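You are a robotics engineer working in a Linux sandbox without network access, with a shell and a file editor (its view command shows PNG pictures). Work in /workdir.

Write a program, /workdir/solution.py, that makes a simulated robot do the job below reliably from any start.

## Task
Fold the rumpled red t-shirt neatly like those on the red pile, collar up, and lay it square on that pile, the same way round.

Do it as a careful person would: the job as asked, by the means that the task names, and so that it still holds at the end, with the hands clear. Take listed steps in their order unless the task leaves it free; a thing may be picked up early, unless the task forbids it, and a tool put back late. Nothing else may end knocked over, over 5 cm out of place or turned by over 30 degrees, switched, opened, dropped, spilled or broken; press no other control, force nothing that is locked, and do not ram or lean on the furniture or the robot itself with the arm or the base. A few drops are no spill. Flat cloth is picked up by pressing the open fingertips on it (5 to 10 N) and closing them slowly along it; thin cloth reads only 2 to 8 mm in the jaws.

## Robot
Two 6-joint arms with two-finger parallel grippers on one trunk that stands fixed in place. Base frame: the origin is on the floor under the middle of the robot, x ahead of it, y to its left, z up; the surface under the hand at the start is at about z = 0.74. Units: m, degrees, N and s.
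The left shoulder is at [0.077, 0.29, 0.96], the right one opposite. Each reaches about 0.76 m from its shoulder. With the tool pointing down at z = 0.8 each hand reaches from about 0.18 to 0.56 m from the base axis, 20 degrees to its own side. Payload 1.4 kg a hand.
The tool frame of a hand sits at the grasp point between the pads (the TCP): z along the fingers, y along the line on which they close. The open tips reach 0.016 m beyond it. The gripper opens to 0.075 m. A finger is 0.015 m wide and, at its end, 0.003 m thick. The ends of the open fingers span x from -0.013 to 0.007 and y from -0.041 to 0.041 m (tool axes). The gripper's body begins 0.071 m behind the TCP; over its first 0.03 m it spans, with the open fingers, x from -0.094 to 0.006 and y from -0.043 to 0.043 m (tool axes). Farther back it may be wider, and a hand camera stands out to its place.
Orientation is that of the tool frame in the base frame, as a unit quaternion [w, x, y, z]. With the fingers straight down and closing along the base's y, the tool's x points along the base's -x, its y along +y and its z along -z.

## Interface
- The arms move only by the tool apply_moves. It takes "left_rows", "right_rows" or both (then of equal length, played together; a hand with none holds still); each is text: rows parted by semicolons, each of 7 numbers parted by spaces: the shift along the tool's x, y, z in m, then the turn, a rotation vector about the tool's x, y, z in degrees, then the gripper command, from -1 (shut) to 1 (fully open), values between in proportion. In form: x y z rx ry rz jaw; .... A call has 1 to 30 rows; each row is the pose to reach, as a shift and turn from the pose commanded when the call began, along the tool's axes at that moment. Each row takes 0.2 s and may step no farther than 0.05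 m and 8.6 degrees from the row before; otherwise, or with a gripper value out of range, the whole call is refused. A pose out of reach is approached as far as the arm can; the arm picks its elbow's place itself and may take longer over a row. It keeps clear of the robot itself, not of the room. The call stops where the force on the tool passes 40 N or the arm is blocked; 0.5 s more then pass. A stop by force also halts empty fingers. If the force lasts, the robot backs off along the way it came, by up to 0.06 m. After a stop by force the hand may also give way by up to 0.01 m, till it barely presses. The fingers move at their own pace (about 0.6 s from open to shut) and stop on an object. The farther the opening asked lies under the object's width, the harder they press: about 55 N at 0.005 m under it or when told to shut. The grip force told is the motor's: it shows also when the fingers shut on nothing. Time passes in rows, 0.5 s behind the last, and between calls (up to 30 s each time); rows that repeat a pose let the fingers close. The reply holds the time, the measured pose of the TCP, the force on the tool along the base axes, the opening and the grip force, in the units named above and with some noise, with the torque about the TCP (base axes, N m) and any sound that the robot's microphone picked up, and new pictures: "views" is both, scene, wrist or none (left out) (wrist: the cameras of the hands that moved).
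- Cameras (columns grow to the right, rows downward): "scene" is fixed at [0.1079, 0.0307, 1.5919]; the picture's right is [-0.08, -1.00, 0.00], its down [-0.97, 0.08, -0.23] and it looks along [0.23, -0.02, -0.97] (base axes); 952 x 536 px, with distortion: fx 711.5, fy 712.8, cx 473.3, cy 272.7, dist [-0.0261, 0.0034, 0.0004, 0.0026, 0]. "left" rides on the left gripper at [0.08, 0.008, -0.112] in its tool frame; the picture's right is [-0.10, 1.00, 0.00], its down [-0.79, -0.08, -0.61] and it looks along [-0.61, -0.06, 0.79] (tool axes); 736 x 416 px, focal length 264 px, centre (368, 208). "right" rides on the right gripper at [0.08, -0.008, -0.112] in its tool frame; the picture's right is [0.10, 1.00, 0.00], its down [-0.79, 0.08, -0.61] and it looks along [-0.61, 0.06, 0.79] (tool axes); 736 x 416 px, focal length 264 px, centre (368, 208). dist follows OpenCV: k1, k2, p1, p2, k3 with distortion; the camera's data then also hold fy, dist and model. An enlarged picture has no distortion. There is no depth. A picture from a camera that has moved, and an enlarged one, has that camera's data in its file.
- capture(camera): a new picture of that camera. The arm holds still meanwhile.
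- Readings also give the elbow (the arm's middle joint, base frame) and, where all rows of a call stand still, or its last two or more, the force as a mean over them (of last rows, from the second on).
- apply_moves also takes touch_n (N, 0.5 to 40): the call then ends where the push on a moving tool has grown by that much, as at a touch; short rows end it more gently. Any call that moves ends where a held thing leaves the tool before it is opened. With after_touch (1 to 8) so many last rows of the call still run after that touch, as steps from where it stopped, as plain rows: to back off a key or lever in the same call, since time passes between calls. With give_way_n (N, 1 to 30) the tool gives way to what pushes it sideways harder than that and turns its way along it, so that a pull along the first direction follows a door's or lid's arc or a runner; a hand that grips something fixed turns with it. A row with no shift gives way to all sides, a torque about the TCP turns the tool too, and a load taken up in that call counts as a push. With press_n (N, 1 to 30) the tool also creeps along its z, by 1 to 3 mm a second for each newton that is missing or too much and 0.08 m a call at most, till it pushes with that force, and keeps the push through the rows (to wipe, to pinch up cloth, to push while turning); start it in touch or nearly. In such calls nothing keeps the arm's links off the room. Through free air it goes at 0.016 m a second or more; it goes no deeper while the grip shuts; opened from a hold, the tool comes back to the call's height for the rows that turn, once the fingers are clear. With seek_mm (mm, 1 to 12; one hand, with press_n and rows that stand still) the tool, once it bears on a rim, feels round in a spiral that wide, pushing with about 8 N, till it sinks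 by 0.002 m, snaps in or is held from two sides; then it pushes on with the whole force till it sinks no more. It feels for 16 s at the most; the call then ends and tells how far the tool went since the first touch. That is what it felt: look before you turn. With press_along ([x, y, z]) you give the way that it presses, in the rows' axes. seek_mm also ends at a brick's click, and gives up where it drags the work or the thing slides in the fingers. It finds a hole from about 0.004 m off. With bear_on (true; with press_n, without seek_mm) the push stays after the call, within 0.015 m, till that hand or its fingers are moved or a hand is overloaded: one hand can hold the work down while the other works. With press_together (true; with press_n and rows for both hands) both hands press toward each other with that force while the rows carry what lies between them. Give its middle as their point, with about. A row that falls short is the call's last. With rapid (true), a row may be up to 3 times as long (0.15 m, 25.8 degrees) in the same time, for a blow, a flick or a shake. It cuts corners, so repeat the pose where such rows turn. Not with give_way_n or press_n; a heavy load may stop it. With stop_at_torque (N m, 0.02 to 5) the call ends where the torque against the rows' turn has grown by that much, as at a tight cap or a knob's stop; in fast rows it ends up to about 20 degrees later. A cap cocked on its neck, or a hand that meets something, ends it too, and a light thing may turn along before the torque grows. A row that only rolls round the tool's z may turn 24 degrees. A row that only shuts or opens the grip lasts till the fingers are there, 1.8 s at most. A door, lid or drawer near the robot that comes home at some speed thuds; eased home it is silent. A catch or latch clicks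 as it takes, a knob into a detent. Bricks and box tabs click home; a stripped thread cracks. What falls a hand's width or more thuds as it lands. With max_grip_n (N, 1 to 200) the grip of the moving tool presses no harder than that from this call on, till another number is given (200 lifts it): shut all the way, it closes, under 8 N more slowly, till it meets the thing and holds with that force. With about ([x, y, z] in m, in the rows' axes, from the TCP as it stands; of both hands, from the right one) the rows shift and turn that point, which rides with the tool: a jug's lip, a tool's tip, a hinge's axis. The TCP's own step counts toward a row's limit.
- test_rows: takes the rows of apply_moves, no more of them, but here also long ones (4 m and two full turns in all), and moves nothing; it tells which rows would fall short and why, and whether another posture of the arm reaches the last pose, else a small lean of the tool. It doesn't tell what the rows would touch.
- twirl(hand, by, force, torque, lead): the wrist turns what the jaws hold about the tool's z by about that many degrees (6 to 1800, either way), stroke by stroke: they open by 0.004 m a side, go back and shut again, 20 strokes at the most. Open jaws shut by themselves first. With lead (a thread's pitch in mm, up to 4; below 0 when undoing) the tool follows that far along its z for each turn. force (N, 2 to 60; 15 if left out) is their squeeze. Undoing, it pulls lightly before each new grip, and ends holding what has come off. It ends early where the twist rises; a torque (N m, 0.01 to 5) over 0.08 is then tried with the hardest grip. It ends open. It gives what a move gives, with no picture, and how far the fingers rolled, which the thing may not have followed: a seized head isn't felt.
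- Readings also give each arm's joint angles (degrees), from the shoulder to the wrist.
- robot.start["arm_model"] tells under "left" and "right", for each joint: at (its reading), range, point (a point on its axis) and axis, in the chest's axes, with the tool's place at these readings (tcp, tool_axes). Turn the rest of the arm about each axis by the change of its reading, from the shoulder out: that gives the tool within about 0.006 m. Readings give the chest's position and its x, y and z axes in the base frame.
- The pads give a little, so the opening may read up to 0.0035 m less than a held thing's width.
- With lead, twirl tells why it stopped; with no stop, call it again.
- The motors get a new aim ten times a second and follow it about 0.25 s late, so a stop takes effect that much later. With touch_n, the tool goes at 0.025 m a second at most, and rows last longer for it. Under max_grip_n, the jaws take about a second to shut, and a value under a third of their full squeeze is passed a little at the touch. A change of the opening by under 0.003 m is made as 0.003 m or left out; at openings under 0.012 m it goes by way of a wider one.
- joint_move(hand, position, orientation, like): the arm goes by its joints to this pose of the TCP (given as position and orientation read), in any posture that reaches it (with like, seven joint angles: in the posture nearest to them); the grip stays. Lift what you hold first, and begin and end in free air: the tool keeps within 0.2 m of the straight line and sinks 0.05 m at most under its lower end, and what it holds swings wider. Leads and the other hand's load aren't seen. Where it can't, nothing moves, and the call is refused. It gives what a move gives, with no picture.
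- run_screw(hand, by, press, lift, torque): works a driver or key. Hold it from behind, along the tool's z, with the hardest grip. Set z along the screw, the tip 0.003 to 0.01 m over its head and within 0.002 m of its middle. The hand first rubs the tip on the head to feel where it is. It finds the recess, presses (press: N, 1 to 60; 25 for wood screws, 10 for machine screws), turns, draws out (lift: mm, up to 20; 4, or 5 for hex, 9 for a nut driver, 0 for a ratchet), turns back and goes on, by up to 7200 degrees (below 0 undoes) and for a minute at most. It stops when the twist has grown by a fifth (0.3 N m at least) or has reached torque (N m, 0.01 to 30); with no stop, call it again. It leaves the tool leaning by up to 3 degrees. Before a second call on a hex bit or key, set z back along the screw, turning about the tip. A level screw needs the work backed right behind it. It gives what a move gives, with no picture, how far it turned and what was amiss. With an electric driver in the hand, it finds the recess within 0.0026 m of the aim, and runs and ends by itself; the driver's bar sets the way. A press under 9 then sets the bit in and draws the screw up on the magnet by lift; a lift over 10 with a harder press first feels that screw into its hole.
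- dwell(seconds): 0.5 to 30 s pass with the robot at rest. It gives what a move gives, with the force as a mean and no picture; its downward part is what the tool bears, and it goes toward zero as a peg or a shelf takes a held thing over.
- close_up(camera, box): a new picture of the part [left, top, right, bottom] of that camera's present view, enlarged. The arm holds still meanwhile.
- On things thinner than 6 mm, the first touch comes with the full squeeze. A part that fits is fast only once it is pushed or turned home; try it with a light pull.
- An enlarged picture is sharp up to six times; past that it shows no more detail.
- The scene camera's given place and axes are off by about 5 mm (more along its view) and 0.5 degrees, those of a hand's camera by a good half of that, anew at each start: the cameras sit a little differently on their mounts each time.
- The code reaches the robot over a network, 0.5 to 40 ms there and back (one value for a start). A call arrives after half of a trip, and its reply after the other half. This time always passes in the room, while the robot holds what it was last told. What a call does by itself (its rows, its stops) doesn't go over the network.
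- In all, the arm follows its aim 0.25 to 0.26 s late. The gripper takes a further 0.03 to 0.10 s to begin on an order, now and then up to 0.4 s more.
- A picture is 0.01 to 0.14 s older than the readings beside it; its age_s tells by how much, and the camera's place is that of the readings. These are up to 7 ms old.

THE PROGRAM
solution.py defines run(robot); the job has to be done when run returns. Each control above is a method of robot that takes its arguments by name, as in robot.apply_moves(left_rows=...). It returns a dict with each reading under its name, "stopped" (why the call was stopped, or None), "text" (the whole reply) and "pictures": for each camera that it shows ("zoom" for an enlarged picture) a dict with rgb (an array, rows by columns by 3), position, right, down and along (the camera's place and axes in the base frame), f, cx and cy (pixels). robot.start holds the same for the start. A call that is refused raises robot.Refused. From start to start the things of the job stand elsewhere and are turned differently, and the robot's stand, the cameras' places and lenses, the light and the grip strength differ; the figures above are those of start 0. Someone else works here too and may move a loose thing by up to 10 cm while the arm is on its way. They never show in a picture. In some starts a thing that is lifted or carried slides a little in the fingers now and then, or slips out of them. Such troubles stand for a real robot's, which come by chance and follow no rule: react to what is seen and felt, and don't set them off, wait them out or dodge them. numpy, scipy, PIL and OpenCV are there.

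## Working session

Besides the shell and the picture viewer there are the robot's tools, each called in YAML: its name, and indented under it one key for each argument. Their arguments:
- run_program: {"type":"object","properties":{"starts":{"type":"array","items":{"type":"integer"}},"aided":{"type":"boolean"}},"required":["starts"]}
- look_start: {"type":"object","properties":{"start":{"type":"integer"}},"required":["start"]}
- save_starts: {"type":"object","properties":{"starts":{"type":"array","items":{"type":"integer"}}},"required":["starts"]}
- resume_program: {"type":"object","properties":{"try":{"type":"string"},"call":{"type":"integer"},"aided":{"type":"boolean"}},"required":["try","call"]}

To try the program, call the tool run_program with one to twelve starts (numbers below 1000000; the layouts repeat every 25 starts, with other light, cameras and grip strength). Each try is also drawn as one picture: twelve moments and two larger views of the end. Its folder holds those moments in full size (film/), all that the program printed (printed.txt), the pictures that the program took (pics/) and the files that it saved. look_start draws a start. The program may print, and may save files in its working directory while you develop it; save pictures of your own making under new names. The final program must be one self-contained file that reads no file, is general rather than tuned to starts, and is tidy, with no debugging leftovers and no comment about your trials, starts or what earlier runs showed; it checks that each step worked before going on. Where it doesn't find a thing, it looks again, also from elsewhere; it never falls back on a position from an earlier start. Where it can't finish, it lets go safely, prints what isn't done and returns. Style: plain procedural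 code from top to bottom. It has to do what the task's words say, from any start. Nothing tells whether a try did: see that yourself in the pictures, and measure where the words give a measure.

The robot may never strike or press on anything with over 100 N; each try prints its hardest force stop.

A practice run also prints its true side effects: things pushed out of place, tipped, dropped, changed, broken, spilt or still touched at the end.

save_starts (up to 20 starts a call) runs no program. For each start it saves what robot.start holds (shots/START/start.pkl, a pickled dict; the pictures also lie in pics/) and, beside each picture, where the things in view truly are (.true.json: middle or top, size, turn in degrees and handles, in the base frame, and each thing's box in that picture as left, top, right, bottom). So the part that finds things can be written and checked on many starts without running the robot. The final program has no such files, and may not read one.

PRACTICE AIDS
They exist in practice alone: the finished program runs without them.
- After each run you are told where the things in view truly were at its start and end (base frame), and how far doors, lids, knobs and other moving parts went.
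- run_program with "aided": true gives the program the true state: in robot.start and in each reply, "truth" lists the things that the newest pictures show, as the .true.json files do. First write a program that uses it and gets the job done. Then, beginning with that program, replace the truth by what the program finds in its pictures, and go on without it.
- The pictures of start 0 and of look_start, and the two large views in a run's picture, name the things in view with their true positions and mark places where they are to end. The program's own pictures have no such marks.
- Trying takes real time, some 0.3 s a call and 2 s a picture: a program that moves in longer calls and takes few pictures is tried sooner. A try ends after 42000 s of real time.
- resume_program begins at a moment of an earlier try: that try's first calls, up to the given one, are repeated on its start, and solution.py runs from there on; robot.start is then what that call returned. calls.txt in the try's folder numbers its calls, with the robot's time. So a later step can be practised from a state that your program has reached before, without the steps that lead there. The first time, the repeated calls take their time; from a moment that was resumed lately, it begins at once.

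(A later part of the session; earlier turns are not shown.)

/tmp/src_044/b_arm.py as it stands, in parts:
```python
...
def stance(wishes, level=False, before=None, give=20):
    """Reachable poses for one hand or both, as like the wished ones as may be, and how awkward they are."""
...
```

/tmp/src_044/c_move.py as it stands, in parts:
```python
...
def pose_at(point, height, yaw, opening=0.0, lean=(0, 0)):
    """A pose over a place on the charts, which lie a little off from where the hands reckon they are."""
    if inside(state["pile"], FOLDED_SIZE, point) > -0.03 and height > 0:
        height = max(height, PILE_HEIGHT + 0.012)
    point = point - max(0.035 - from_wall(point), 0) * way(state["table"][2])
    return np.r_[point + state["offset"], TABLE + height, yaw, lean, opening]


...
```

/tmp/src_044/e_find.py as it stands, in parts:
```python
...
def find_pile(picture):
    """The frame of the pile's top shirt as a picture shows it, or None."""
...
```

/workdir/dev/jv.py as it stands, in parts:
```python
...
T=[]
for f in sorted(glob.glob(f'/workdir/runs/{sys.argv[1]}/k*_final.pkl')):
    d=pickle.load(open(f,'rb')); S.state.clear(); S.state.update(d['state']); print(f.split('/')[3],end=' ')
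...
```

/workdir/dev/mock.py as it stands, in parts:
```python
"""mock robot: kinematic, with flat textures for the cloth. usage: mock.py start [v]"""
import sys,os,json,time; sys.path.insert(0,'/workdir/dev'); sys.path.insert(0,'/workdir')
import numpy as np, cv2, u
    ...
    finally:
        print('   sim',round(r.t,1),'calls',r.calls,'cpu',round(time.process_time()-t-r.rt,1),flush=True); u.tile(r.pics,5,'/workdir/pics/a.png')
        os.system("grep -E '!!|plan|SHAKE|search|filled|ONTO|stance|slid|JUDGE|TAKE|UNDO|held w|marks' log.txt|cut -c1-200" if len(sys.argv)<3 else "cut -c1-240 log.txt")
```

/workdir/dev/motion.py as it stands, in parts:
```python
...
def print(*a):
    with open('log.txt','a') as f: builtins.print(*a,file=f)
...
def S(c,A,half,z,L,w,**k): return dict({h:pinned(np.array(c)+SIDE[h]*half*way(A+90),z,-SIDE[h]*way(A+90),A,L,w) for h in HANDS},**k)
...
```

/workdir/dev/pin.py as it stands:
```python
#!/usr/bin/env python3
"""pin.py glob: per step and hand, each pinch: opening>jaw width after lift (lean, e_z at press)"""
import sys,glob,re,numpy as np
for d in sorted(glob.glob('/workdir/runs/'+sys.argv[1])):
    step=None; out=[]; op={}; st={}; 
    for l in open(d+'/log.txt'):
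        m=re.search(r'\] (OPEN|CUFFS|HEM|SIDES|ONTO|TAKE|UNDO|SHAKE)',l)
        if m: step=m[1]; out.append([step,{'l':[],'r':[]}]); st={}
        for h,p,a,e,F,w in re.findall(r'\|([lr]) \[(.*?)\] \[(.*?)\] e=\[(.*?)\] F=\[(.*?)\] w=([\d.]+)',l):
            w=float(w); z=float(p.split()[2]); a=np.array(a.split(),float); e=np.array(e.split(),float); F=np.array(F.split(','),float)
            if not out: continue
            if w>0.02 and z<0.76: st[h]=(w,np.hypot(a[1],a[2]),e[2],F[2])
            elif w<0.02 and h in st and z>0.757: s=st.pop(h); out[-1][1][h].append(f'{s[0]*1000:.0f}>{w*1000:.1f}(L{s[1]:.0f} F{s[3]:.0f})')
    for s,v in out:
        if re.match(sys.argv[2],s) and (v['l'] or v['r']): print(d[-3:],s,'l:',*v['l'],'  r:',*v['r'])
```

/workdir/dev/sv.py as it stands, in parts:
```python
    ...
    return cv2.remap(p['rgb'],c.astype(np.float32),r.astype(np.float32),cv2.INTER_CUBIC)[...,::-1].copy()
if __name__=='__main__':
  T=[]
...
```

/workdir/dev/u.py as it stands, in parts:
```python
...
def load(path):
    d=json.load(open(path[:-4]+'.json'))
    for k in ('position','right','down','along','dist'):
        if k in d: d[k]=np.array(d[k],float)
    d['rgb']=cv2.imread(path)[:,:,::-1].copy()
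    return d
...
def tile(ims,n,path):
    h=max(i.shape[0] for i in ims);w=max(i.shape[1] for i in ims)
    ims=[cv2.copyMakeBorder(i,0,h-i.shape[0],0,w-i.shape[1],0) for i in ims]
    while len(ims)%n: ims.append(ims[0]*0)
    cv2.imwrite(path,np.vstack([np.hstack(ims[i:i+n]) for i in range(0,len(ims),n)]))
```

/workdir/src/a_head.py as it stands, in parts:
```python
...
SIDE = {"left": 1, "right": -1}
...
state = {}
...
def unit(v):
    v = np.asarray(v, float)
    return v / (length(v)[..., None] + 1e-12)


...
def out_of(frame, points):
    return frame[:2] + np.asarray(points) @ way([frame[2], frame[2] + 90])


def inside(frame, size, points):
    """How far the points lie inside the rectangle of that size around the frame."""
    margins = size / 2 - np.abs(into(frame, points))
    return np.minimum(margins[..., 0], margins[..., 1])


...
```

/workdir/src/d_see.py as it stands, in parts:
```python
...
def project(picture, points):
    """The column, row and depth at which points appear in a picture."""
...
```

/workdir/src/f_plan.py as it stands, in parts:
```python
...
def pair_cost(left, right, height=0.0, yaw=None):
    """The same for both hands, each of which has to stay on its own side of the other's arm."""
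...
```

run_program:
  starts: [1000,913,1001,911,1005,915]

```text
start 1000: the program ran to its end; ended at 177 s after 110 calls; force stops 0; side effects: none; picture: runs/045_start1000/film.png
truly, at the start (base frame, m): red t-shirt middle [0.372, 0.009, 0.762], its own corners (two of the hem, then the upper outer ends) [[0.334, -0.031, 0.743], [0.374, 0.016, 0.742], [0.426, -0.036, 0.741], [0.289, 0.1, 0.741]], the middle of its top edge [0.402, 0.059, 0.742], 22% lying open; folded red t-shirt middle [0.333, -0.297, 0.771], turned -89.0 degrees; folded red t-shirt middle [0.344, -0.304, 0.75], turned -91.0 degrees
truly, at the end (base frame, m): red t-shirt middle [0.324, -0.281, 0.795], its own corners (two of the hem, then the upper outer ends) [[0.423, -0.217, 0.796], [0.431, -0.34, 0.786], [0.335, -0.211, 0.81], [0.394, -0.263, 0.802]], the middle of its top edge [0.43, -0.317, 0.793], 26% lying open; bolt pack middle [0.23, -0.547, 0.748], turned -83.0 degrees; flat card box right front ear middle [0.191, -0.72, 0.741], turned to -0.0 degrees (shut 90.0, open 0.0); fuse pack middle [0.305, -0.547, 0.748], turned -95.0 degrees; flat card box inner wall middle [0.31, -0.657, 0.741], turned to -0.0 degrees (shut 90.0, open 0.0); flat card box wall top middle [0.31, -0.688, 0.741], turned to -0.0 degrees (shut 90.0, open 0.0); flat card box front wall middle [0.31, -0.719, 0.741], turned to -0.0 degrees (shut 90.0, open 0.0); balancer pack middle [0.385, -0.547, 0.749], turned -86.0 degrees; flat card box right side middle [0.191, -0.82, 0.741], turned to -0.0 degrees (shut 90.0, open 0.0); flat card box middle [0.31, -0.82, 0.741], turned -180.0 degrees; folded red t-shirt middle [0.332, -0.297, 0.771], turned -88.0 degrees; flat card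 box left front ear middle [0.429, -0.72, 0.741], turned to -0.0 degrees (shut 90.0, open 0.0); folded red t-shirt middle [0.343, -0.304, 0.75], turned -91.0 degrees; flat card box right back ear middle [0.191, -0.92, 0.741], turned to 0.0 degrees (shut 90.0, open 0.0); flat card box left side middle [0.429, -0.82, 0.741], turned to -0.0 degrees (shut 90.0, open 0.0); flat card box back wall middle [0.31, -0.922, 0.741], turned to -0.0 degrees (shut 90.0, open 0.0)
truly, parts that move: flat card box right front ear turns from 90 (shut) to 0 (open) degrees: -0 at the start, -0 to -0 on the way, -0 at the end; flat card box right side turns from 90 (shut) to 0 (open) degrees: -0 at the start, -0 to -0 on the way, -0 at the end; flat card box inner wall turns from 90 (shut) to 0 (open) degrees: -0 at the start, -0 to -0 on the way, -0 at the end; flat card box wall top turns from 90 (shut) to 0 (open) degrees: -0 at the start, -0 to -0 on the way, -0 at the end; flat card box front wall turns from 90 (shut) to 0 (open) degrees: -0 at the start, -0 to -0 on the way, -0 at the end; flat card box left front ear turns from 90 (shut) to 0 (open) degrees: -0 at the start, -0 to -0 on the way, -0 at the end; flat card box right back ear turns from 90 (shut) to 0 (open) degrees: 0 at the start, 0 to 0 on the way, 0 at the end; flat card box left side turns from 90 (shut) to 0 (open) degrees: -0 at the start, -0 to -0 on the way, -0 at the end
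Not done: the shirt is on the pile, but does not lie neatly.

start 913: the program ran to its end; ended at 210 s after 132 calls; force stops 0; side effects: none; picture: runs/045_start913/film.png
truly, at the start (base frame, m): red t-shirt middle [0.331, 0.148, 0.762], its own corners (two of the hem, then the upper outer ends) [[0.281, 0.123, 0.743], [0.335, 0.154, 0.742], [0.366, 0.087, 0.741], [0.284, 0.261, 0.742]], the middle of its top edge [0.376, 0.184, 0.742], 22% lying open; folded red t-shirt middle [0.333, -0.197, 0.771], turned -89.0 degrees; folded red t-shirt middle [0.344, -0.204, 0.75], turned -91.0 degrees
truly, at the end (base frame, m): red t-shirt middle [0.329, -0.188, 0.796], its own corners (two of the hem, then the upper outer ends) [[0.425, -0.108, 0.785], [0.397, -0.182, 0.799], [0.394, -0.158, 0.798], [0.372, -0.201, 0.792]], the middle of its top edge [0.429, -0.15, 0.785], 26% lying open; flat card box right front ear middle [0.191, -0.62, 0.741], turned to -0.0 degrees (shut 90.0, open 0.0); flat card box right side middle [0.191, -0.72, 0.741], turned to -0.0 degrees (shut 90.0, open 0.0); bolt pack middle [0.23, -0.447, 0.748], turned -83.0 degrees; flat card box wall top middle [0.31, -0.588, 0.741], turned to -0.0 degrees (shut 90.0, open 0.0); flat card box front wall middle [0.31, -0.619, 0.741], turned to -0.0 degrees (shut 90.0, open 0.0); flat card box inner wall middle [0.31, -0.557, 0.741], turned to -0.0 degrees (shut 90.0, open 0.0); fuse pack middle [0.305, -0.447, 0.748], turned -95.0 degrees; flat card box middle [0.31, -0.72, 0.741], turned -180.0 degrees; flat card box right back ear middle [0.191, -0.82, 0.741], turned to 0.0 degrees (shut 90.0, open 0.0); balancer pack middle [0.385, -0.447, 0.749], turned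 -86.0 degrees; flat card box back wall middle [0.31, -0.822, 0.741], turned to -0.0 degrees (shut 90.0, open 0.0); flat card box left front ear middle [0.429, -0.62, 0.741], turned to -0.0 degrees (shut 90.0, open 0.0); flat card box left side middle [0.429, -0.72, 0.741], turned to -0.0 degrees (shut 90.0, open 0.0); flat card box right lid wing middle [0.202, -0.922, 0.741], turned to 0.0 degrees (shut 90.0, open 0.0); flat card box left back ear middle [0.429, -0.82, 0.741], turned to 0.0 degrees (shut 90.0, open 0.0)
truly, parts that move: flat card box wall top turns from 90 (shut) to 0 (open) degrees: -0 at the start, -0 to -0 on the way, -0 at the end; flat card box front wall turns from 90 (shut) to 0 (open) degrees: -0 at the start, -0 to -0 on the way, -0 at the end; flat card box inner wall turns from 90 (shut) to 0 (open) degrees: -0 at the start, -0 to -0 on the way, -0 at the end; flat card box left front ear turns from 90 (shut) to 0 (open) degrees: -0 at the start, -0 to -0 on the way, -0 at the end; flat card box left side turns from 90 (shut) to 0 (open) degrees: -0 at the start, -0 to -0 on the way, -0 at the end; flat card box right front ear turns from 90 (shut) to 0 (open) degrees: -0 at the start, -0 to -0 on the way, -0 at the end; flat card box right side turns from 90 (shut) to 0 (open) degrees: -0 at the start, -0 to -0 on the way, -0 at the end; flat card box right back ear turns from 90 (shut) to 0 (open) degrees: 0 at the start, 0 to 0 on the way, 0 at the end
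Done: the shirt lies folded on the pile.

start 1001: the program ran to its end; ended at 184 s after 117 calls; force stops 0; side effects: none; picture: runs/045_start1001/film.png
truly, at the start (base frame, m): red t-shirt middle [0.349, 0.043, 0.762], its own corners (two of the hem, then the upper outer ends) [[0.296, 0.026, 0.743], [0.354, 0.048, 0.742], [0.373, -0.023, 0.741], [0.321, 0.163, 0.741]], the middle of its top edge [0.4, 0.071, 0.742], 22% lying open; folded red t-shirt middle [0.383, -0.247, 0.771], turned -89.0 degrees; folded red t-shirt middle [0.394, -0.254, 0.75], turned -91.0 degrees; bolt pack middle [0.28, -0.497, 0.748], turned -83.0 degrees; fuse pack middle [0.355, -0.497, 0.748], turned -95.0 degrees
truly, at the end (base frame, m): red t-shirt middle [0.385, -0.243, 0.794], its own corners (two of the hem, then the upper outer ends) [[0.484, -0.194, 0.789], [0.5, -0.315, 0.792], [0.427, -0.184, 0.803], [0.451, -0.257, 0.787]], the middle of its top edge [0.484, -0.242, 0.791], 27% lying open; bolt pack middle [0.28, -0.497, 0.748], turned -83.0 degrees; flat card box right front ear middle [0.241, -0.67, 0.741], turned to -0.0 degrees (shut 90.0, open 0.0); fuse pack middle [0.355, -0.497, 0.748], turned -95.0 degrees; flat card box inner wall middle [0.36, -0.607, 0.741], turned to -0.0 degrees (shut 90.0, open 0.0); flat card box wall top middle [0.36, -0.638, 0.741], turned to -0.0 degrees (shut 90.0, open 0.0); flat card box right side middle [0.241, -0.77, 0.741], turned to -0.0 degrees (shut 90.0, open 0.0); flat card box front wall middle [0.36, -0.669, 0.741], turned to -0.0 degrees (shut 90.0, open 0.0); balancer pack middle [0.435, -0.497, 0.749], turned -86.0 degrees; flat card box middle [0.36, -0.77, 0.741], turned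 -180.0 degrees; flat card box right back ear middle [0.241, -0.87, 0.741], turned to 0.0 degrees (shut 90.0, open 0.0); flat card box left front ear middle [0.479, -0.67, 0.741], turned to -0.0 degrees (shut 90.0, open 0.0); folded red t-shirt middle [0.383, -0.247, 0.771], turned -89.0 degrees; flat card box back wall middle [0.36, -0.872, 0.741], turned to -0.0 degrees (shut 90.0, open 0.0); folded red t-shirt middle [0.394, -0.254, 0.75], turned -91.0 degrees
truly, parts that move: flat card box right front ear turns from 90 (shut) to 0 (open) degrees: -0 at the start, -0 to -0 on the way, -0 at the end; flat card box inner wall turns from 90 (shut) to 0 (open) degrees: -0 at the start, -0 to -0 on the way, -0 at the end; flat card box wall top turns from 90 (shut) to 0 (open) degrees: -0 at the start, -0 to -0 on the way, -0 at the end; flat card box front wall turns from 90 (shut) to 0 (open) degrees: -0 at the start, -0 to -0 on the way, -0 at the end; flat card box right side turns from 90 (shut) to 0 (open) degrees: -0 at the start, -0 to -0 on the way, -0 at the end; flat card box left front ear turns from 90 (shut) to 0 (open) degrees: -0 at the start, -0 to -0 on the way, -0 at the end; flat card box left side turns from 90 (shut) to 0 (open) degrees: -0 at the start, -0 to -0 on the way, -0 at the end; flat card box back wall turns from 90 (shut) to 0 (open) degrees: -0 at the start, -0 to -0 on the way, -0 at the end
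Not done: the shirt is on the pile, but does not lie neatly.

start 911: the program ran to its end; ended at 190 s after 121 calls; force stops 0; side effects: none; picture: runs/045_start911/film.png
truly, at the start (base frame, m): red t-shirt middle [0.395, -0.041, 0.762], its own corners (two of the hem, then the upper outer ends) [[0.34, -0.054, 0.743], [0.4, -0.036, 0.742], [0.414, -0.109, 0.741], [0.375, 0.08, 0.742]], the middle of its top edge [0.447, -0.016, 0.742], 22% lying open; folded red t-shirt middle [0.433, -0.347, 0.771], turned -89.0 degrees; folded red t-shirt middle [0.444, -0.354, 0.75], turned -91.0 degrees
truly, at the end (base frame, m): red t-shirt middle [0.423, -0.348, 0.794], its own corners (two of the hem, then the upper outer ends) [[0.497, -0.307, 0.805], [0.538, -0.412, 0.786], [0.486, -0.3, 0.8], [0.489, -0.335, 0.788]], the middle of its top edge [0.524, -0.351, 0.784], 27% lying open; bolt pack middle [0.33, -0.597, 0.748], turned -83.0 degrees; flat card box right front ear middle [0.291, -0.77, 0.741], turned to -0.0 degrees (shut 90.0, open 0.0); fuse pack middle [0.405, -0.597, 0.748], turned -95.0 degrees; flat card box inner wall middle [0.41, -0.707, 0.741], turned to -0.0 degrees (shut 90.0, open 0.0); flat card box wall top middle [0.41, -0.738, 0.741], turned to -0.0 degrees (shut 90.0, open 0.0); flat card box front wall middle [0.41, -0.769, 0.741], turned to -0.0 degrees (shut 90.0, open 0.0); flat card box right side middle [0.291, -0.87, 0.741], turned to -0.0 degrees (shut 90.0, open 0.0); balancer pack middle [0.485, -0.597, 0.749], turned -86.0 degrees; folded red t-shirt middle [0.433, -0.347, 0.771], turned -89.0 degrees; folded red t-shirt middle [0.444, -0.354, 0.75], turned -91.0 degrees
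truly, parts that move: flat card box inner wall turns from 90 (shut) to 0 (open) degrees: -0 at the start, -0 to -0 on the way, -0 at the end; flat card box wall top turns from 90 (shut) to 0 (open) degrees: -0 at the start, -0 to -0 on the way, -0 at the end; flat card box front wall turns from 90 (shut) to 0 (open) degrees: -0 at the start, -0 to -0 on the way, -0 at the end; flat card box right front ear turns from 90 (shut) to 0 (open) degrees: -0 at the start, -0 to -0 on the way, -0 at the end; flat card box right side turns from 90 (shut) to 0 (open) degrees: -0 at the start, -0 to -0 on the way, -0 at the end
Not done: the shirt is on the pile, but does not lie neatly.

start 1005: the program ran to its end; ended at 211 s after 128 calls; force stops 0; side effects: none; picture: runs/045_start1005/film.png
truly, at the start (base frame, m): red t-shirt middle [0.491, -0.148, 0.762], its own corners (two of the hem, then the upper outer ends) [[0.446, -0.181, 0.743], [0.494, -0.141, 0.742], [0.536, -0.202, 0.741], [0.424, -0.044, 0.742]], the middle of its top edge [0.529, -0.104, 0.742], 22% lying open; folded red t-shirt middle [0.433, -0.397, 0.771], turned -89.0 degrees; folded red t-shirt middle [0.444, -0.404, 0.75], turned -91.0 degrees; bolt pack middle [0.33, -0.647, 0.748], turned -83.0 degrees
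truly, at the end (base frame, m): red t-shirt middle [0.422, -0.407, 0.796], its own corners (two of the hem, then the upper outer ends) [[0.523, -0.38, 0.79], [0.508, -0.424, 0.787], [0.485, -0.39, 0.787], [0.471, -0.463, 0.803]], the middle of its top edge [0.531, -0.39, 0.787], 25% lying open; bolt pack middle [0.33, -0.647, 0.748], turned -83.0 degrees; flat card box right front ear middle [0.291, -0.82, 0.741], turned to -0.0 degrees (shut 90.0, open 0.0); fuse pack middle [0.405, -0.647, 0.748], turned -95.0 degrees; flat card box inner wall middle [0.41, -0.757, 0.741], turned to -0.0 degrees (shut 90.0, open 0.0); flat card box wall top middle [0.41, -0.788, 0.741], turned to -0.0 degrees (shut 90.0, open 0.0); folded red t-shirt middle [0.442, -0.402, 0.771], turned -81.0 degrees; balancer pack middle [0.485, -0.647, 0.749], turned -86.0 degrees; flat card box front wall middle [0.41, -0.819, 0.741], turned to -0.0 degrees (shut 90.0, open 0.0); flat card box right side middle [0.291, -0.92, 0.741], turned to -0.0 degrees (shut 90.0, open 0.0); folded red t-shirt middle [0.454, -0.396, 0.75], turned -82.0 degrees
truly, parts that move: flat card box inner wall turns from 90 (shut) to 0 (open) degrees: -0 at the start, -0 to -0 on the way, -0 at the end; flat card box front wall turns from 90 (shut) to 0 (open) degrees: -0 at the start, -0 to -0 on the way, -0 at the end; flat card box right front ear turns from 90 (shut) to 0 (open) degrees: -0 at the start, -0 to -0 on the way, -0 at the end; flat card box wall top turns from 90 (shut) to 0 (open) degrees: -0 at the start, -0 to -0 on the way, -0 at the end; flat card box right side turns from 90 (shut) to 0 (open) degrees: -0 at the start, -0 to -0 on the way, -0 at the end
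Done: the shirt lies folded on the pile.

start 915: the program ran to its end; ended at 184 s after 119 calls; force stops 0; side effects: none; picture: runs/045_start915/film.png
truly, at the start (base frame, m): red t-shirt middle [0.371, -0.077, 0.762], its own corners (two of the hem, then the upper outer ends) [[0.325, -0.109, 0.743], [0.374, -0.07, 0.742], [0.415, -0.131, 0.741], [0.306, 0.028, 0.741]], the middle of its top edge [0.409, -0.033, 0.742], 22% lying open; folded red t-shirt middle [0.383, -0.347, 0.771], turned -89.0 degrees; folded red t-shirt middle [0.394, -0.354, 0.75], turned -91.0 degrees; fuse pack middle [0.355, -0.597, 0.748], turned -95.0 degrees; bolt pack middle [0.28, -0.597, 0.748], turned -83.0 degrees; balancer pack middle [0.435, -0.597, 0.749], turned -86.0 degrees
truly, at the end (base frame, m): red t-shirt middle [0.371, -0.335, 0.795], its own corners (two of the hem, then the upper outer ends) [[0.465, -0.301, 0.792], [0.476, -0.359, 0.788], [0.442, -0.301, 0.793], [0.428, -0.362, 0.804]], the middle of its top edge [0.477, -0.348, 0.792], 25% lying open; bolt pack middle [0.28, -0.597, 0.748], turned -83.0 degrees; fuse pack middle [0.355, -0.597, 0.748], turned -95.0 degrees; flat card box right front ear middle [0.241, -0.77, 0.741], turned to -0.0 degrees (shut 90.0, open 0.0); flat card box inner wall middle [0.36, -0.707, 0.741], turned to -0.0 degrees (shut 90.0, open 0.0); flat card box wall top middle [0.36, -0.738, 0.741], turned to -0.0 degrees (shut 90.0, open 0.0); balancer pack middle [0.435, -0.597, 0.749], turned -86.0 degrees; flat card box front wall middle [0.36, -0.769, 0.741], turned to -0.0 degrees (shut 90.0, open 0.0); flat card box right side middle [0.241, -0.87, 0.741], turned to -0.0 degrees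 (shut 90.0, open 0.0); folded red t-shirt middle [0.381, -0.347, 0.771], turned -88.0 degrees; folded red t-shirt middle [0.392, -0.354, 0.75], turned -91.0 degrees; flat card box middle [0.36, -0.87, 0.741], turned -180.0 degrees
truly, parts that move: flat card box inner wall turns from 90 (shut) to 0 (open) degrees: -0 at the start, -0 to -0 on the way, -0 at the end; flat card box right front ear turns from 90 (shut) to 0 (open) degrees: -0 at the start, -0 to -0 on the way, -0 at the end; flat card box front wall turns from 90 (shut) to 0 (open) degrees: -0 at the start, -0 to -0 on the way, -0 at the end; flat card box wall top turns from 90 (shut) to 0 (open) degrees: -0 at the start, -0 to -0 on the way, -0 at the end; flat card box right side turns from 90 (shut) to 0 (open) degrees: -0 at the start, -0 to -0 on the way, -0 at the end
Done: the shirt lies folded on the pile.
```

```bash
cd /workdir; for d in runs/045_*; do echo == $d; awk '/SIDES/{p=1} p' $d/log.txt | grep -E '!!|SHAKE|slid|JUDGE|strip\?|held w|marks|plan' | sed 's/array//g' | dev/f 190; done; dev/pin.py '045_*' 'SIDES|ONTO'
```

```text
== runs/045_start1000
[1739|81.9] plan [.405 -.021 90.71] -> [.405 -.04 82.5] side 1 cost 1.3
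[1751|86.1] !! arms .0
[1822|90.4] !! arms -.001
[1838|91.5] !! arms -.003
[1861|92.8] !! arms -.003
[1907|94.7] !! arms -.001
[1937|95.8] !! arms -.003
[2021|97.1] !! arms -.003
[3290|124.5] held widths [.173 .125]
[3639|137.7] strip? [.472 .008 -12.763] [.465 -.012 -17.532] widths [.17 .171 .172 .172 .173 .173 .172 .17 .169 .168 .168 .175 .174] ends [-.249 .173] neck [.147 -.023] [73]
[4662|159.8] marks [.085 -.034 -.028 2.047] wanted [.072 -.023 -.031 -.003]
[5321|165.6] marks [.077 -.038 -.025 .874] wanted [.072 -.023 -.031 -.003]
[5491|173.8] JUDGE size [228.515 208.396] low [-114.722 -89.534] high [113.793 118.862] out 14 neck [77.648 -23.988] hull [-80.018 -5.181] miss 28
== runs/045_start1001
[1835|86.6] plan [.432 .028 -88.228] -> [.48 . -67.5] side -1 cost 1.0
[2917|113.6] held widths [.132 .132]
[3208|122.2] held widths [.134 .134]
[3413|131.0] held widths [.148 .148]
[3594|135.2] held widths [.152 .152]
[3697|139.4] strip? [.496 .061 24.275] [.498 .055 22.228] widths [.171 .173 .172 .171 .171 .171 .172 .17 .168 .17 .173 .177 .179] ends [-.248 .171] neck [.148 -.013] []
[5370|167.3] marks [.06 -.002 -.002 .539] wanted [.075 -.013 -.019 1.582]
[6174|173.4] marks [.079 -.014 -.014 1.271] wanted [.075 -.013 -.019 1.582]
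[6357|181.0] JUDGE size [227.903 212.893] low [-112.929 -98.558] high [114.974 114.335] out 17 neck [85.948 -2.583] hull [-68.787 -5.005] miss 31
== runs/045_start1005
[1982|96.3] plan [.457 .043 -85.039] -> [.45 .08 -75] side 1 cost .4
[2556|113.0] held widths [.166 .142]
[3013|122.3] held widths [.159 .147]
[3301|132.0] held widths [.159 .147]
[3574|141.1] held widths [.157 .144]
[3900|145.6] held widths [.154 .14]
[4356|154.5] strip? [.484 .057 6.636] [.484 .057 7.441] widths [.157 .158 .159 .159 .161 .161 .158 .159 .161 .163 .163 .165 .169] ends [-.243 .18] neck [.156 .003] []
[4387|162.8] slid [.422 -.345 10.083] [-.001 -.022]
[6529|193.3] marks None wanted [.073 .004 -.003 2.697]
[6762|200.5] JUDGE size [245.015 197.714] low [-135.009 -103.178] high [110.006 94.537] out 8 neck [76.824 -1.744] hull [-84.534 8.287] miss 24
[6891|210.5] slid [.43 -.391 10.083] [.005 .002]
== runs/045_start911
[1895|83.7] plan [.452 -.038 83.508] -> [.45 -.1 75] side 1 cost .5
[2716|105.2] held widths [.134 .157]
[3111|114.6] held widths [.163 .155]
[3345|123.6] held widths [.159 .13]
[3710|132.9] held widths [.163 .151]
[4013|137.3] held widths [.156 .146]
[4430|145.6] strip? [.503 -.075 -21.834] [.499 -.085 -21.135] widths [.179 .176 .172 .171 .171 .171 .17 .169 .17 .168 .167 .165 .165] ends [-.252 .174] neck [.15 -.012] []
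[5691|167.7] marks [.084 -.024 -.024 -11.223] wanted [.075 -.013 -.018 .555]
[6439|174.4] marks [.083 -.002 -.008 .758] wanted [.075 -.013 -.018 .555]
[7085|180.7] marks [.08 -.011 -.011 -5.304] wanted [.075 -.013 -.018 .555]
[7164|187.9] JUDGE size [234.391 217.605] low [-117.76 -104.806] high [116.63 112.799] out 10 neck [81.928 -1.928] hull [-62.824 -4.56] miss 36
== runs/045_start913
[1815|91.6] plan [.394 .013 85.831] -> [.405 -.02 90] side 1 cost 2.5
[2596|115.5] held widths [.141 .15]
[3095|126.0] held widths [.156 .151]
[3340|134.7] held widths [.152 .152]
[3812|145.3] held widths [.155 .147]
[4128|149.6] held widths [.153 .152]
[4485|154.2] !! arms -.001
[4609|164.3] strip? [.438 .019 -4.565] [.437 .023 1.036] widths [.153 .157 .157 .157 .157 .157 .158 .159 .163 .165 .167 .167 .163] ends [-.249 .178] neck [.153 .014] []
[5891|185.6] marks [.078 -.006 -.01 -6.565] wanted [.073 .014 .002 .765]
[6698|192.2] marks [.079 .032 .014 -2.926] wanted [.073 .014 .002 .765]
[7214|198.7] marks [.083 .027 .002 .083] wanted [.073 .014 .002 .765]
[7325|207.5] JUDGE size [239.977 189.82] low [-117.927 -83.973] high [122.049 105.847] out 7 neck [99.772 -7.426] hull [-48.995 12.66] miss 20
== runs/045_start915
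[1828|82.3] plan [.423 .069 -82.619] -> [.42 .04 -82.5] side 1 cost .2
[2433|101.3] held widths [.16 .16]
[2927|110.2] held widths [.154 .154]
[3225|119.3] held widths [.161 .152]
[3436|128.3] held widths [.152 .157]
[3683|132.9] held widths [.158 .157]
[3760|137.2] strip? [.468 -.002 8.774] [.469 -.01 5.793] widths [.156 .16 .162 .164 .165 .166 .166 .166 .164 .166 .171 .168 .166] ends [-.252 .173] neck [.151 -.002] []
[5794|166.5] marks [.069 -.013 -.025 6.901] wanted [.077 -.001 -.013 1.837]
[6580|173.2] marks [.078 -.008 -.009 .415] wanted [.077 -.001 -.013 1.837]
[6817|181.6] JUDGE size [230.84 201.784] low [-118.635 -89.088] high [112.205 112.696] out 13 neck [89.388 .532] hull [-67.233 3.976] miss 22
000 SIDES l: 37>3.0(L15 F6)   r: 37>0.0(L36 F5) 48>2.7(L36 F7) 58>3.8(L36 F6)
000 ONTO l: 74>6.2(L42 F12)   r: 75>6.7(L19 F12)
001 SIDES l: 37>3.7(L36 F3)   r: 37>3.1(L10 F6)
001 ONTO l: 75>5.4(L36 F10) 60>6.3(L37 F10)   r: 75>4.8(L16 F7) 60>6.5(L17 F6)
005 SIDES l: 37>3.2(L42 F8)   r: 38>2.8(L5 F8) 75>0.0(L8 F-1)
005 ONTO l: 75>6.6(L36 F16)   r: 75>4.6(L21 F8) 60>7.7(L22 F8)
911 SIDES l: 37>2.0(L5 F5) 48>3.8(L5 F7)   r: 37>2.3(L41 F4) 47>3.2(L41 F6)
911 ONTO l: 75>6.7(L41 F8)   r: 75>7.5(L30 F12)
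913 SIDES l: 38>3.0(L15 F6)   r: 37>2.3(L40 F4) 47>3.7(L40 F5)
913 ONTO l: 75>7.1(L42 F12)   r: 74>6.7(L28 F10)
915 SIDES l: 37>3.2(L30 F4)   r: 37>4.0(L15 F6)
915 ONTO l: 74>4.7(L41 F8) 60>6.5(L41 F9)   r: 24>7.6(L22 F3)
```

```bash
cd /workdir; cat > dev/hv.py <<'E'
#!/usr/bin/env python3
"""hv.py glob cols [res]: the held strips"""
import sys,glob,pickle; sys.path.insert(0,'/workdir'); sys.path.insert(0,'/workdir/dev')
import numpy as np, cv2, solution as S, u, sv
T=[]; n=int(sys.argv[2]); res=float(sys.argv[3]) if len(sys.argv)>3 else 0.0015
for d in sorted(glob.glob(f'/workdir/runs/{sys.argv[1]}')):
    row=[]
    for f in sorted(glob.glob(d+'/k*_held.pkl')):
        k=pickle.load(open(f,'rb')); e=k['end']; fr=np.r_[S.out_of(e,[k['side']*0.11,0]),e[2]+90-90*k['side']]
        im=sv.top(k['scene'],fr,h=int(0.3/res),w=int(0.5/res),res=res); cv2.putText(im,d.split('start')[1],(2,14),0,0.5,(0,255,0),1); row.append(im)
    T+=row+([row[0]*0]*(-len(row)%n) if row and len(sys.argv)<5 else [])
u.tile(T,n,'/workdir/pics/a.png')
E
chmod +x dev/hv.py; dev/hv.py '045_*' 5 0.0014
```

```text
(no output)
```

View /workdir/pics/a.png

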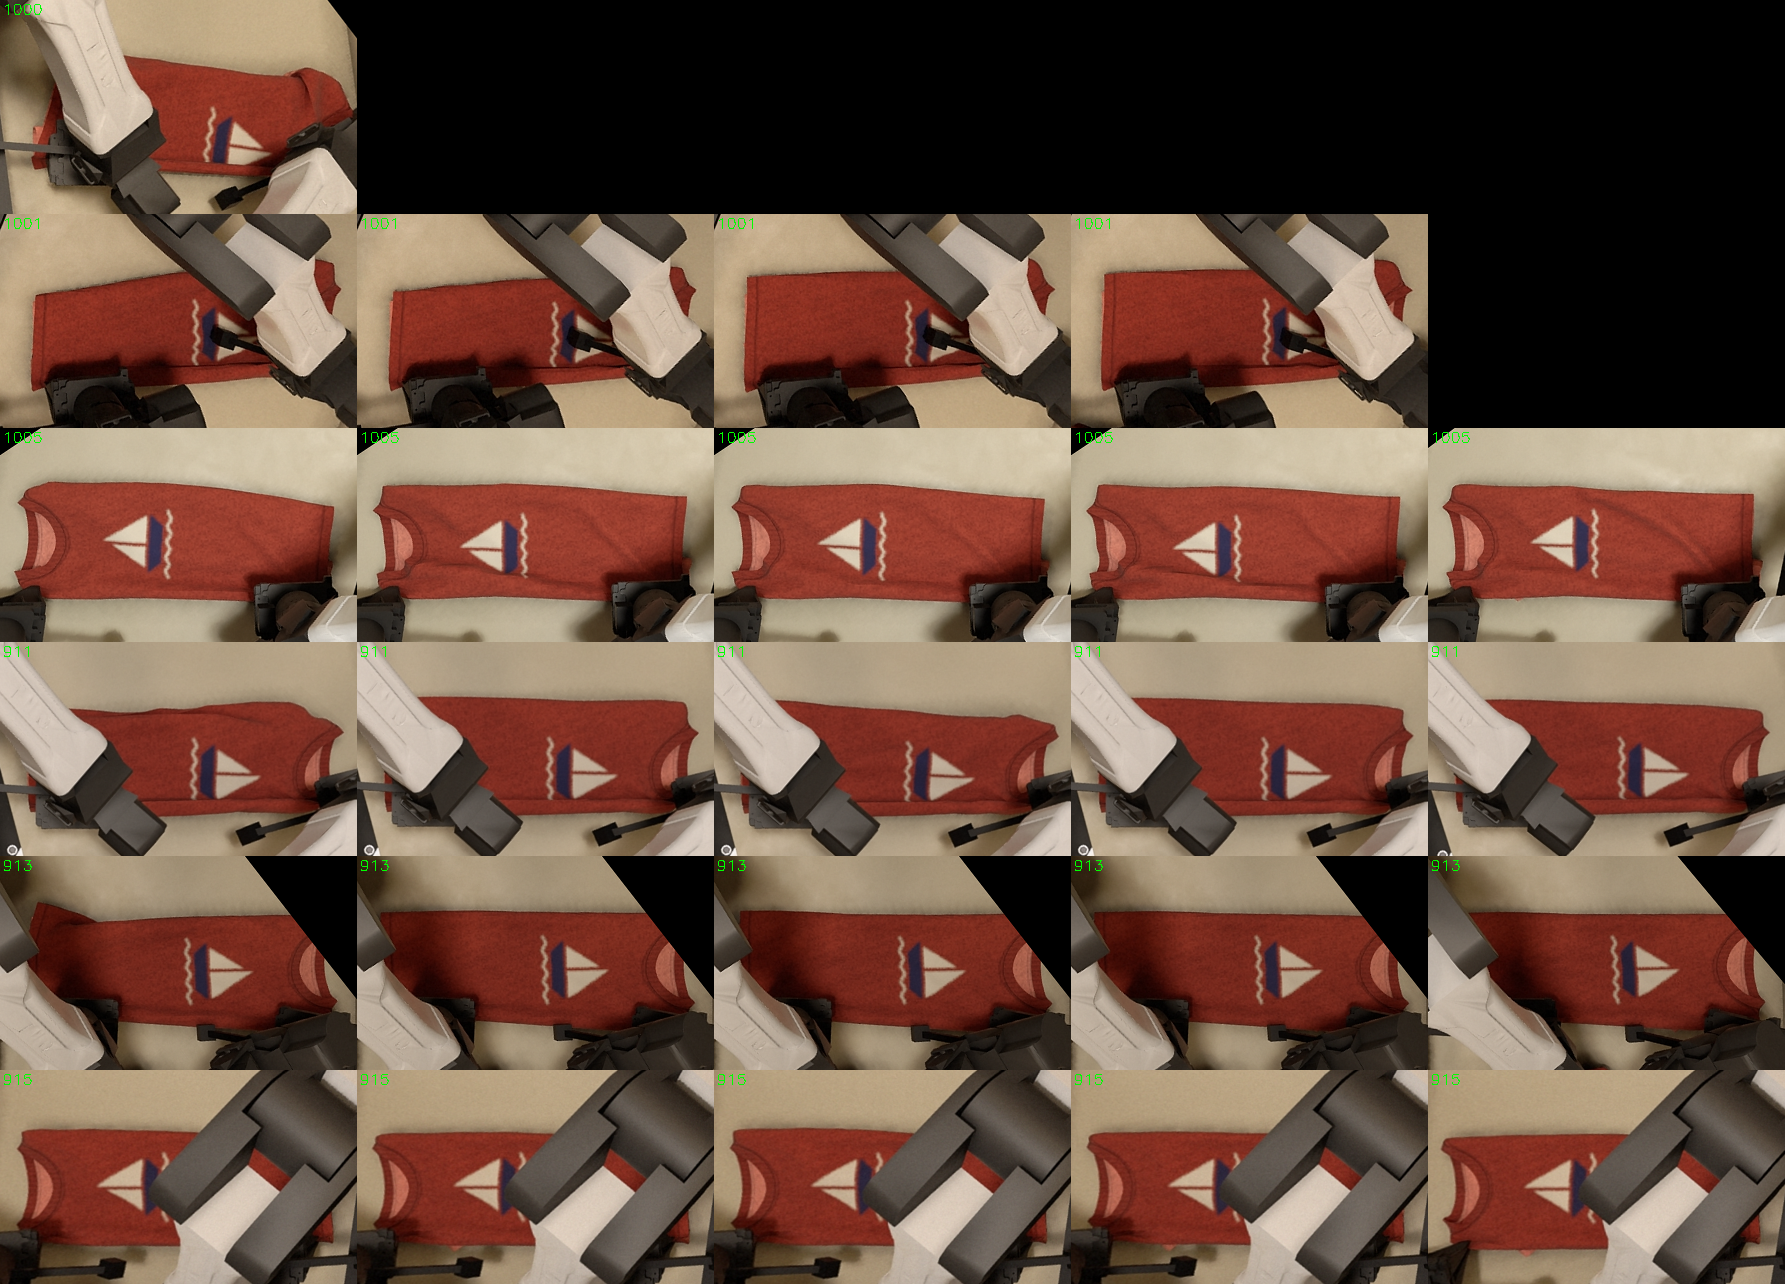

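```bash
cd /workdir; cat > dev/lv.py <<'E'
#!/usr/bin/env python3
"""lv.py glob: per run: strip, held lays on the pile (scene), final scene zoom, final wrist"""
import sys,glob,pickle; sys.path.insert(0,'/workdir'); sys.path.insert(0,'/workdir/dev')
import numpy as np, cv2, solution as S, u
def top(p,fr,z,n=300,res=.001):
    g=np.stack(np.meshgrid((n/2-np.arange(n))*res,(n/2-np.arange(n))*res,indexing='ij'),-1)
    c,r,_=S.project(p,np.dstack([S.out_of(fr,g),np.full((n,n),S.TABLE+z)]))
    im=cv2.remap(p['rgb'],c.astype(np.float32),r.astype(np.float32),cv2.INTER_CUBIC)[...,::-1].copy()
    return cv2.convertScaleAbs(im,alpha=170/max(np.median(im[80:150,110:190,2]),60))
def box(im,t): cv2.rectangle(im,(150-91,150-111),(150+91,150+111),(0,255,0),1); cv2.putText(im,t,(2,14),0,0.5,(255,0,0),1); return im
if __name__=='__main__':
  T=[]; n=int(sys.argv[2])
  for d in sorted(glob.glob(f'/workdir/runs/{sys.argv[1]}')):
    row=[]; name=d.split('start')[1]
    for f in sorted(glob.glob(d+'/k*_laid.pkl')*(len(sys.argv)<4)+glob.glob(d+'/k*_final.pkl')):
        k=pickle.load(open(f,'rb')); S.state.clear(); S.state.update(k['state']); pile=S.state['pile']
        if 'scene' in k: row.append(box(top(k['scene'],pile,0.052),name+' held'))
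        else:
            if k.get('zoom'): row.append(box(top(k['zoom'],pile,0.052),name+' end'))
            if 'after' in k: fr=S.find_pile(k['before']); row.append(box(top(k['after'],pile if fr is None else fr,0.052),name+' wrist'))
    T+=row+([row[0]*0]*(-len(row)%n) if row and len(sys.argv)<4 else [])
  u.tile(T,n,'/workdir/pics/a.png')
E
chmod +x dev/lv.py; dev/lv.py '045_*' 5
```

```text
(no output)
```

View /workdir/pics/a.png

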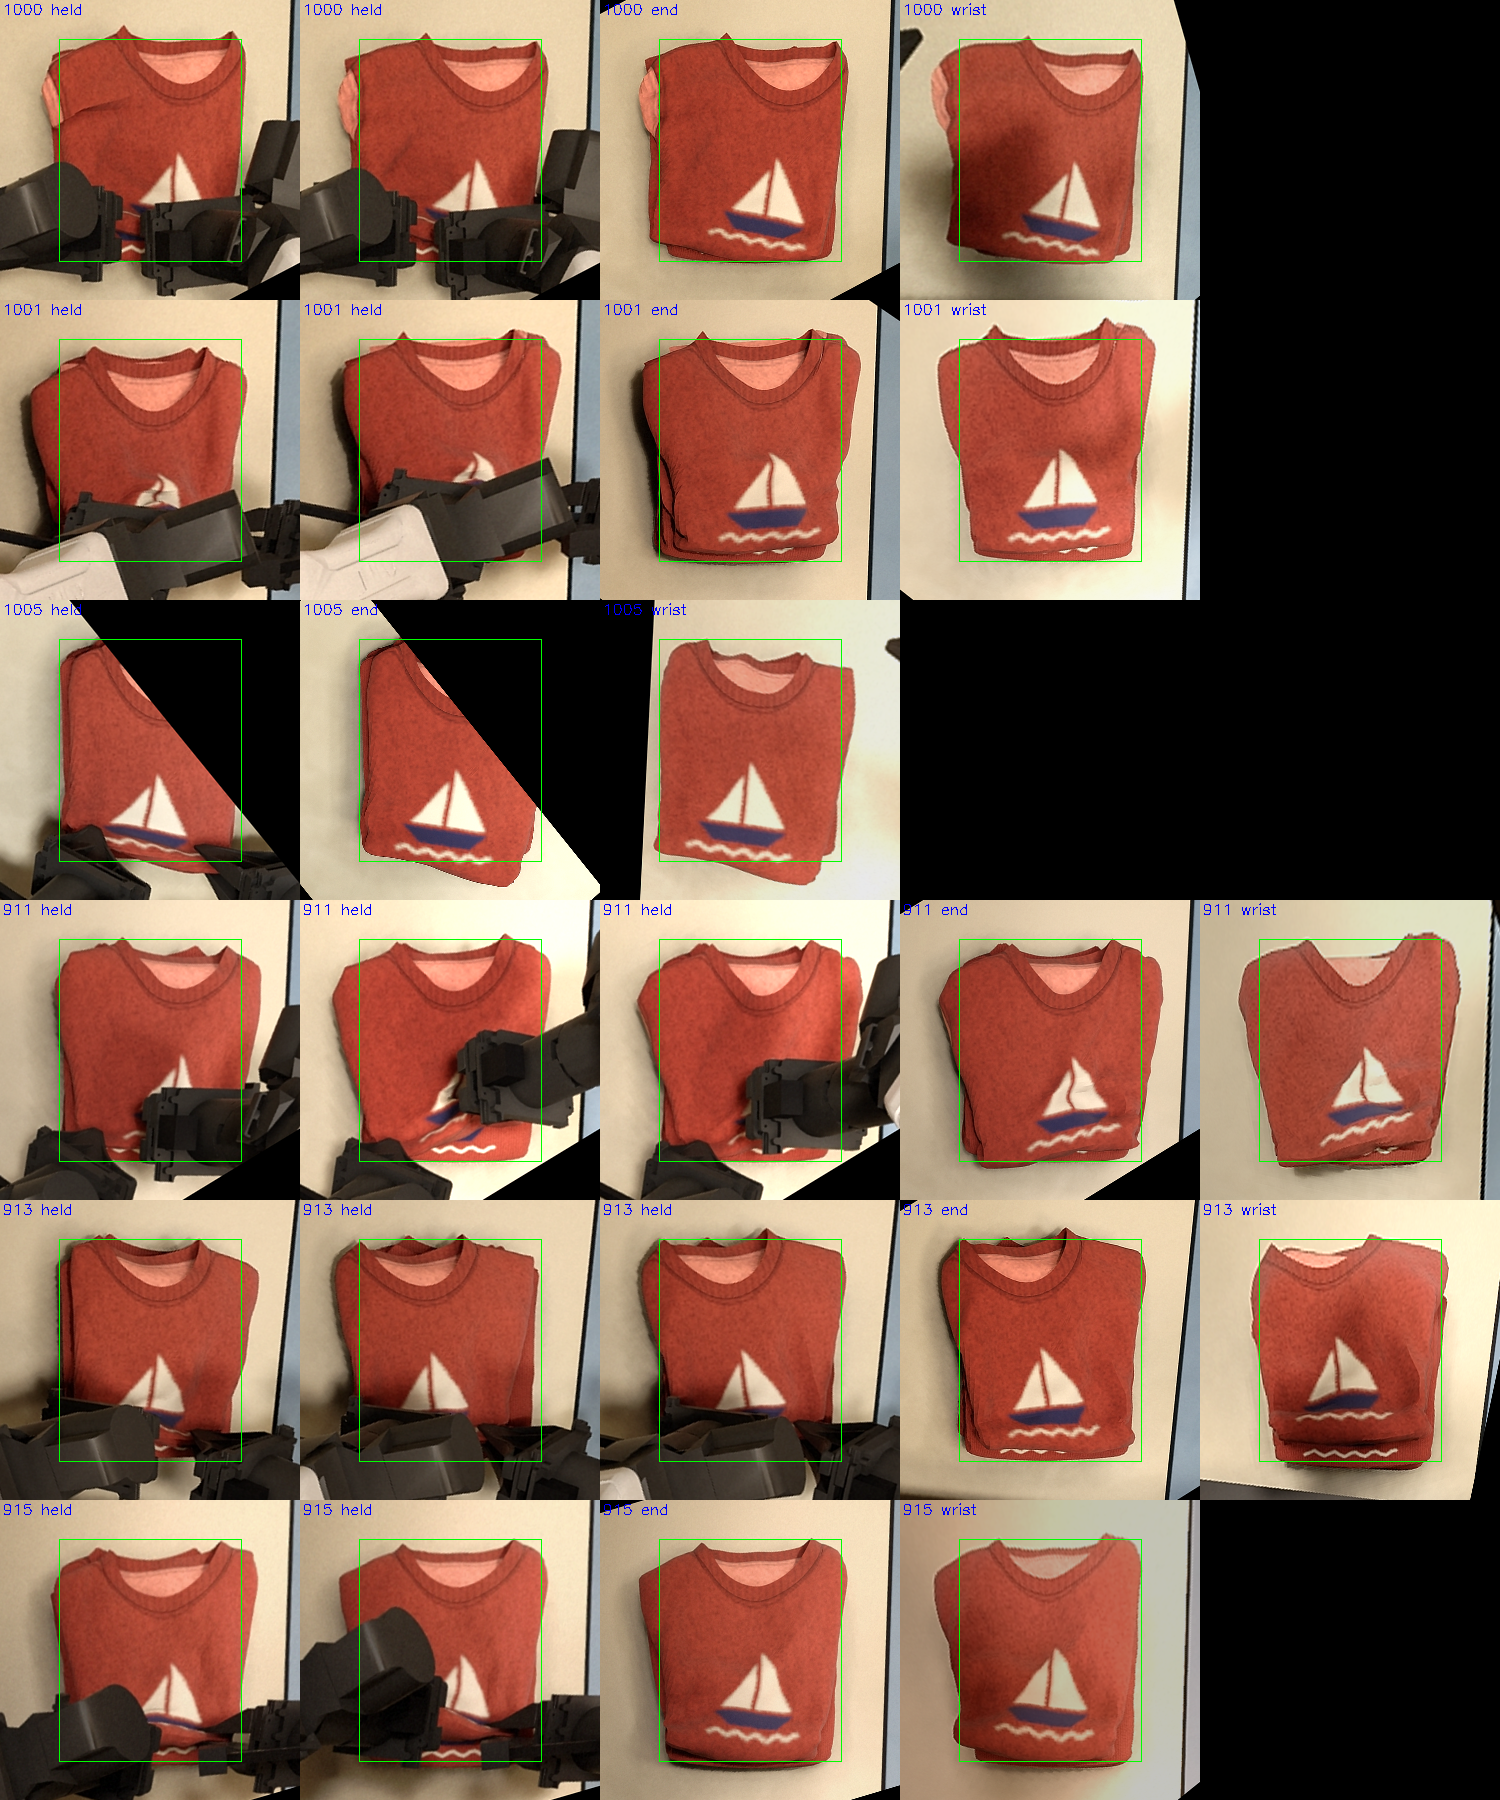

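```bash
cd /workdir; cp -r src /tmp/src_045; cat > /tmp/f.py <<'E'
import sys; sys.path.insert(0,'/workdir')
import numpy as np, solution as S
S.dbg=lambda *a:0
pile=np.array([float(sys.argv[1]),0.026,46]); table=np.r_[S.out_of(np.r_[pile[:2],45],(0.057,0.297)),45]
S.state.update(pile=pile,table=table,offset=np.zeros(2),sag=dict(left=0,right=0))
res=[]
for hd in range(-75,61,15):
  cand=[]
  for s in np.arange(-0.22,0.06,0.025):
    for t in np.arange(-0.12,0.2,0.025):
        fr=np.r_[S.out_of(table,[s,t]),hd]
        rim=S.out_of(fr,[(a,b) for a in np.linspace(-.21,.22,9) for b in (-.08,0,.08)])
        over=-S.inside(table,S.TABLE_SIZE,rim).min(); gap=-S.inside(pile,S.FOLDED_SIZE,rim).max()
        if over>0.03 or gap<0.012: continue
        P={h:S.out_of(fr,[0,S.SIDE[h]*0.05]) for h in S.HANDS}
        c=S.pair_cost(P['left'],P['right'],0,hd+90)
        for up in S.HANDS:
          for held in (1,-1):
            k=0
            for q,z in ((-0.025,.335),(.2,.135),(0,.018)):
                a,b=S.out_of(fr,[0.19,held*(0.08-q)]),S.out_of(fr,[-0.19,held*(0.08-q)])
                k+=S.pair_cost(*((a,b) if up=='left' else (b,a)),z)
            cand.append((c+k,c,k,up,held,fr,over,gap))
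  for up in S.HANDS:
    cc=sorted([c for c in cand if c[3]==up],key=lambda c:c[0])[:1]
    for tot,c,k,up,held,fr,over,gap in cc:
        if tot>60: continue
        P={h:S.out_of(fr,[0,S.SIDE[h]*0.05]) for h in S.HANDS}
        st=min(S.stance({h:S.pose_at(P[h],0,hd+90+180*f,0.075,l*S.unit(fr[:2]-P[h])) for h,f,l in zip(S.HANDS,fl,(30,10))},level=True,give=6)[1] for fl in np.ndindex(2,2))
        ss=[]
        for q,z in ((-0.025,.335),(.2,.135),(0,.018)):
            a,b=S.out_of(fr,[0.19,held*(0.08-q)]),S.out_of(fr,[-0.19,held*(0.08-q)])
            l,r=(a,b) if up=='left' else (b,a)
            ss.append(S.stance(dict(left=S.pose_at(l,z,hd),right=S.pose_at(r,z,hd)))[1])
        print(hd,up,held,fr[:2],'over %.3f gap %.3f  heur carry %.1f fold %.1f | stance carry %.1f'%(over,gap,c,k,st),np.round(ss,1))
E
(python3 /tmp/f.py 0.658 > /tmp/o1 & python3 /tmp/f.py 0.587 > /tmp/o2; wait); cat /tmp/o1; echo; cat /tmp/o2
```

```text
-75 right 1 [0.365 0.23 ] over 0.024 gap 0.032  heur carry 14.2 fold 2.9 | stance carry 14.5 [1.9 0.6 0.2]
-60 right 1 [0.418 0.283] over -0.096 gap 0.027  heur carry 9.2 fold 0.3 | stance carry 6.1 [4.7 0.1 2.2]
-45 right 1 [0.418 0.248] over -0.125 gap 0.015  heur carry 0.7 fold 12.9 | stance carry 0.5 [5.8 0.2 4.4]
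30 left 1 [0.488 0.177] over 0.019 gap 0.018  heur carry 3.4 fold 1.2 | stance carry 82.5 [3.6 2.1 0.4]
45 left 1 [0.435 0.195] over 0.030 gap 0.103  heur carry 3.5 fold 0.1 | stance carry 113.0 [1.6 0.7 0. ]
60 left 1 [0.488 0.177] over 0.019 gap 0.030  heur carry 6.2 fold 0.0 | stance carry 172.9 [1.4 1.5 0. ]

-75 right -1 [0.347 0.283] over -0.051 gap 0.031  heur carry 29.9 fold 3.6 | stance carry 48.2 [2.6 0.8 0.7]
-60 right -1 [0.382 0.319] over -0.138 gap 0.026  heur carry 17.5 fold 4.5 | stance carry 30.6 [1.7 2.9 0.1]
-45 right 1 [0.4   0.301] over -0.190 gap 0.015  heur carry 2.5 fold 41.3 | stance carry 1.6 [21.4  0.2 23.5]
30 left 1 [0.417 0.177] over 0.019 gap 0.018  heur carry 0.4 fold 4.6 | stance carry 30.6 [2.4 0.8 0.1]
45 left 1 [0.435 0.16 ] over 0.005 gap 0.029  heur carry 1.8 fold 0.1 | stance carry 83.4 [1.5 0.8 0.1]
60 left 1 [0.417 0.177] over 0.019 gap 0.030  heur carry 1.6 fold 0.0 | stance carry 116.8 [1.1 0.3 0. ]
```

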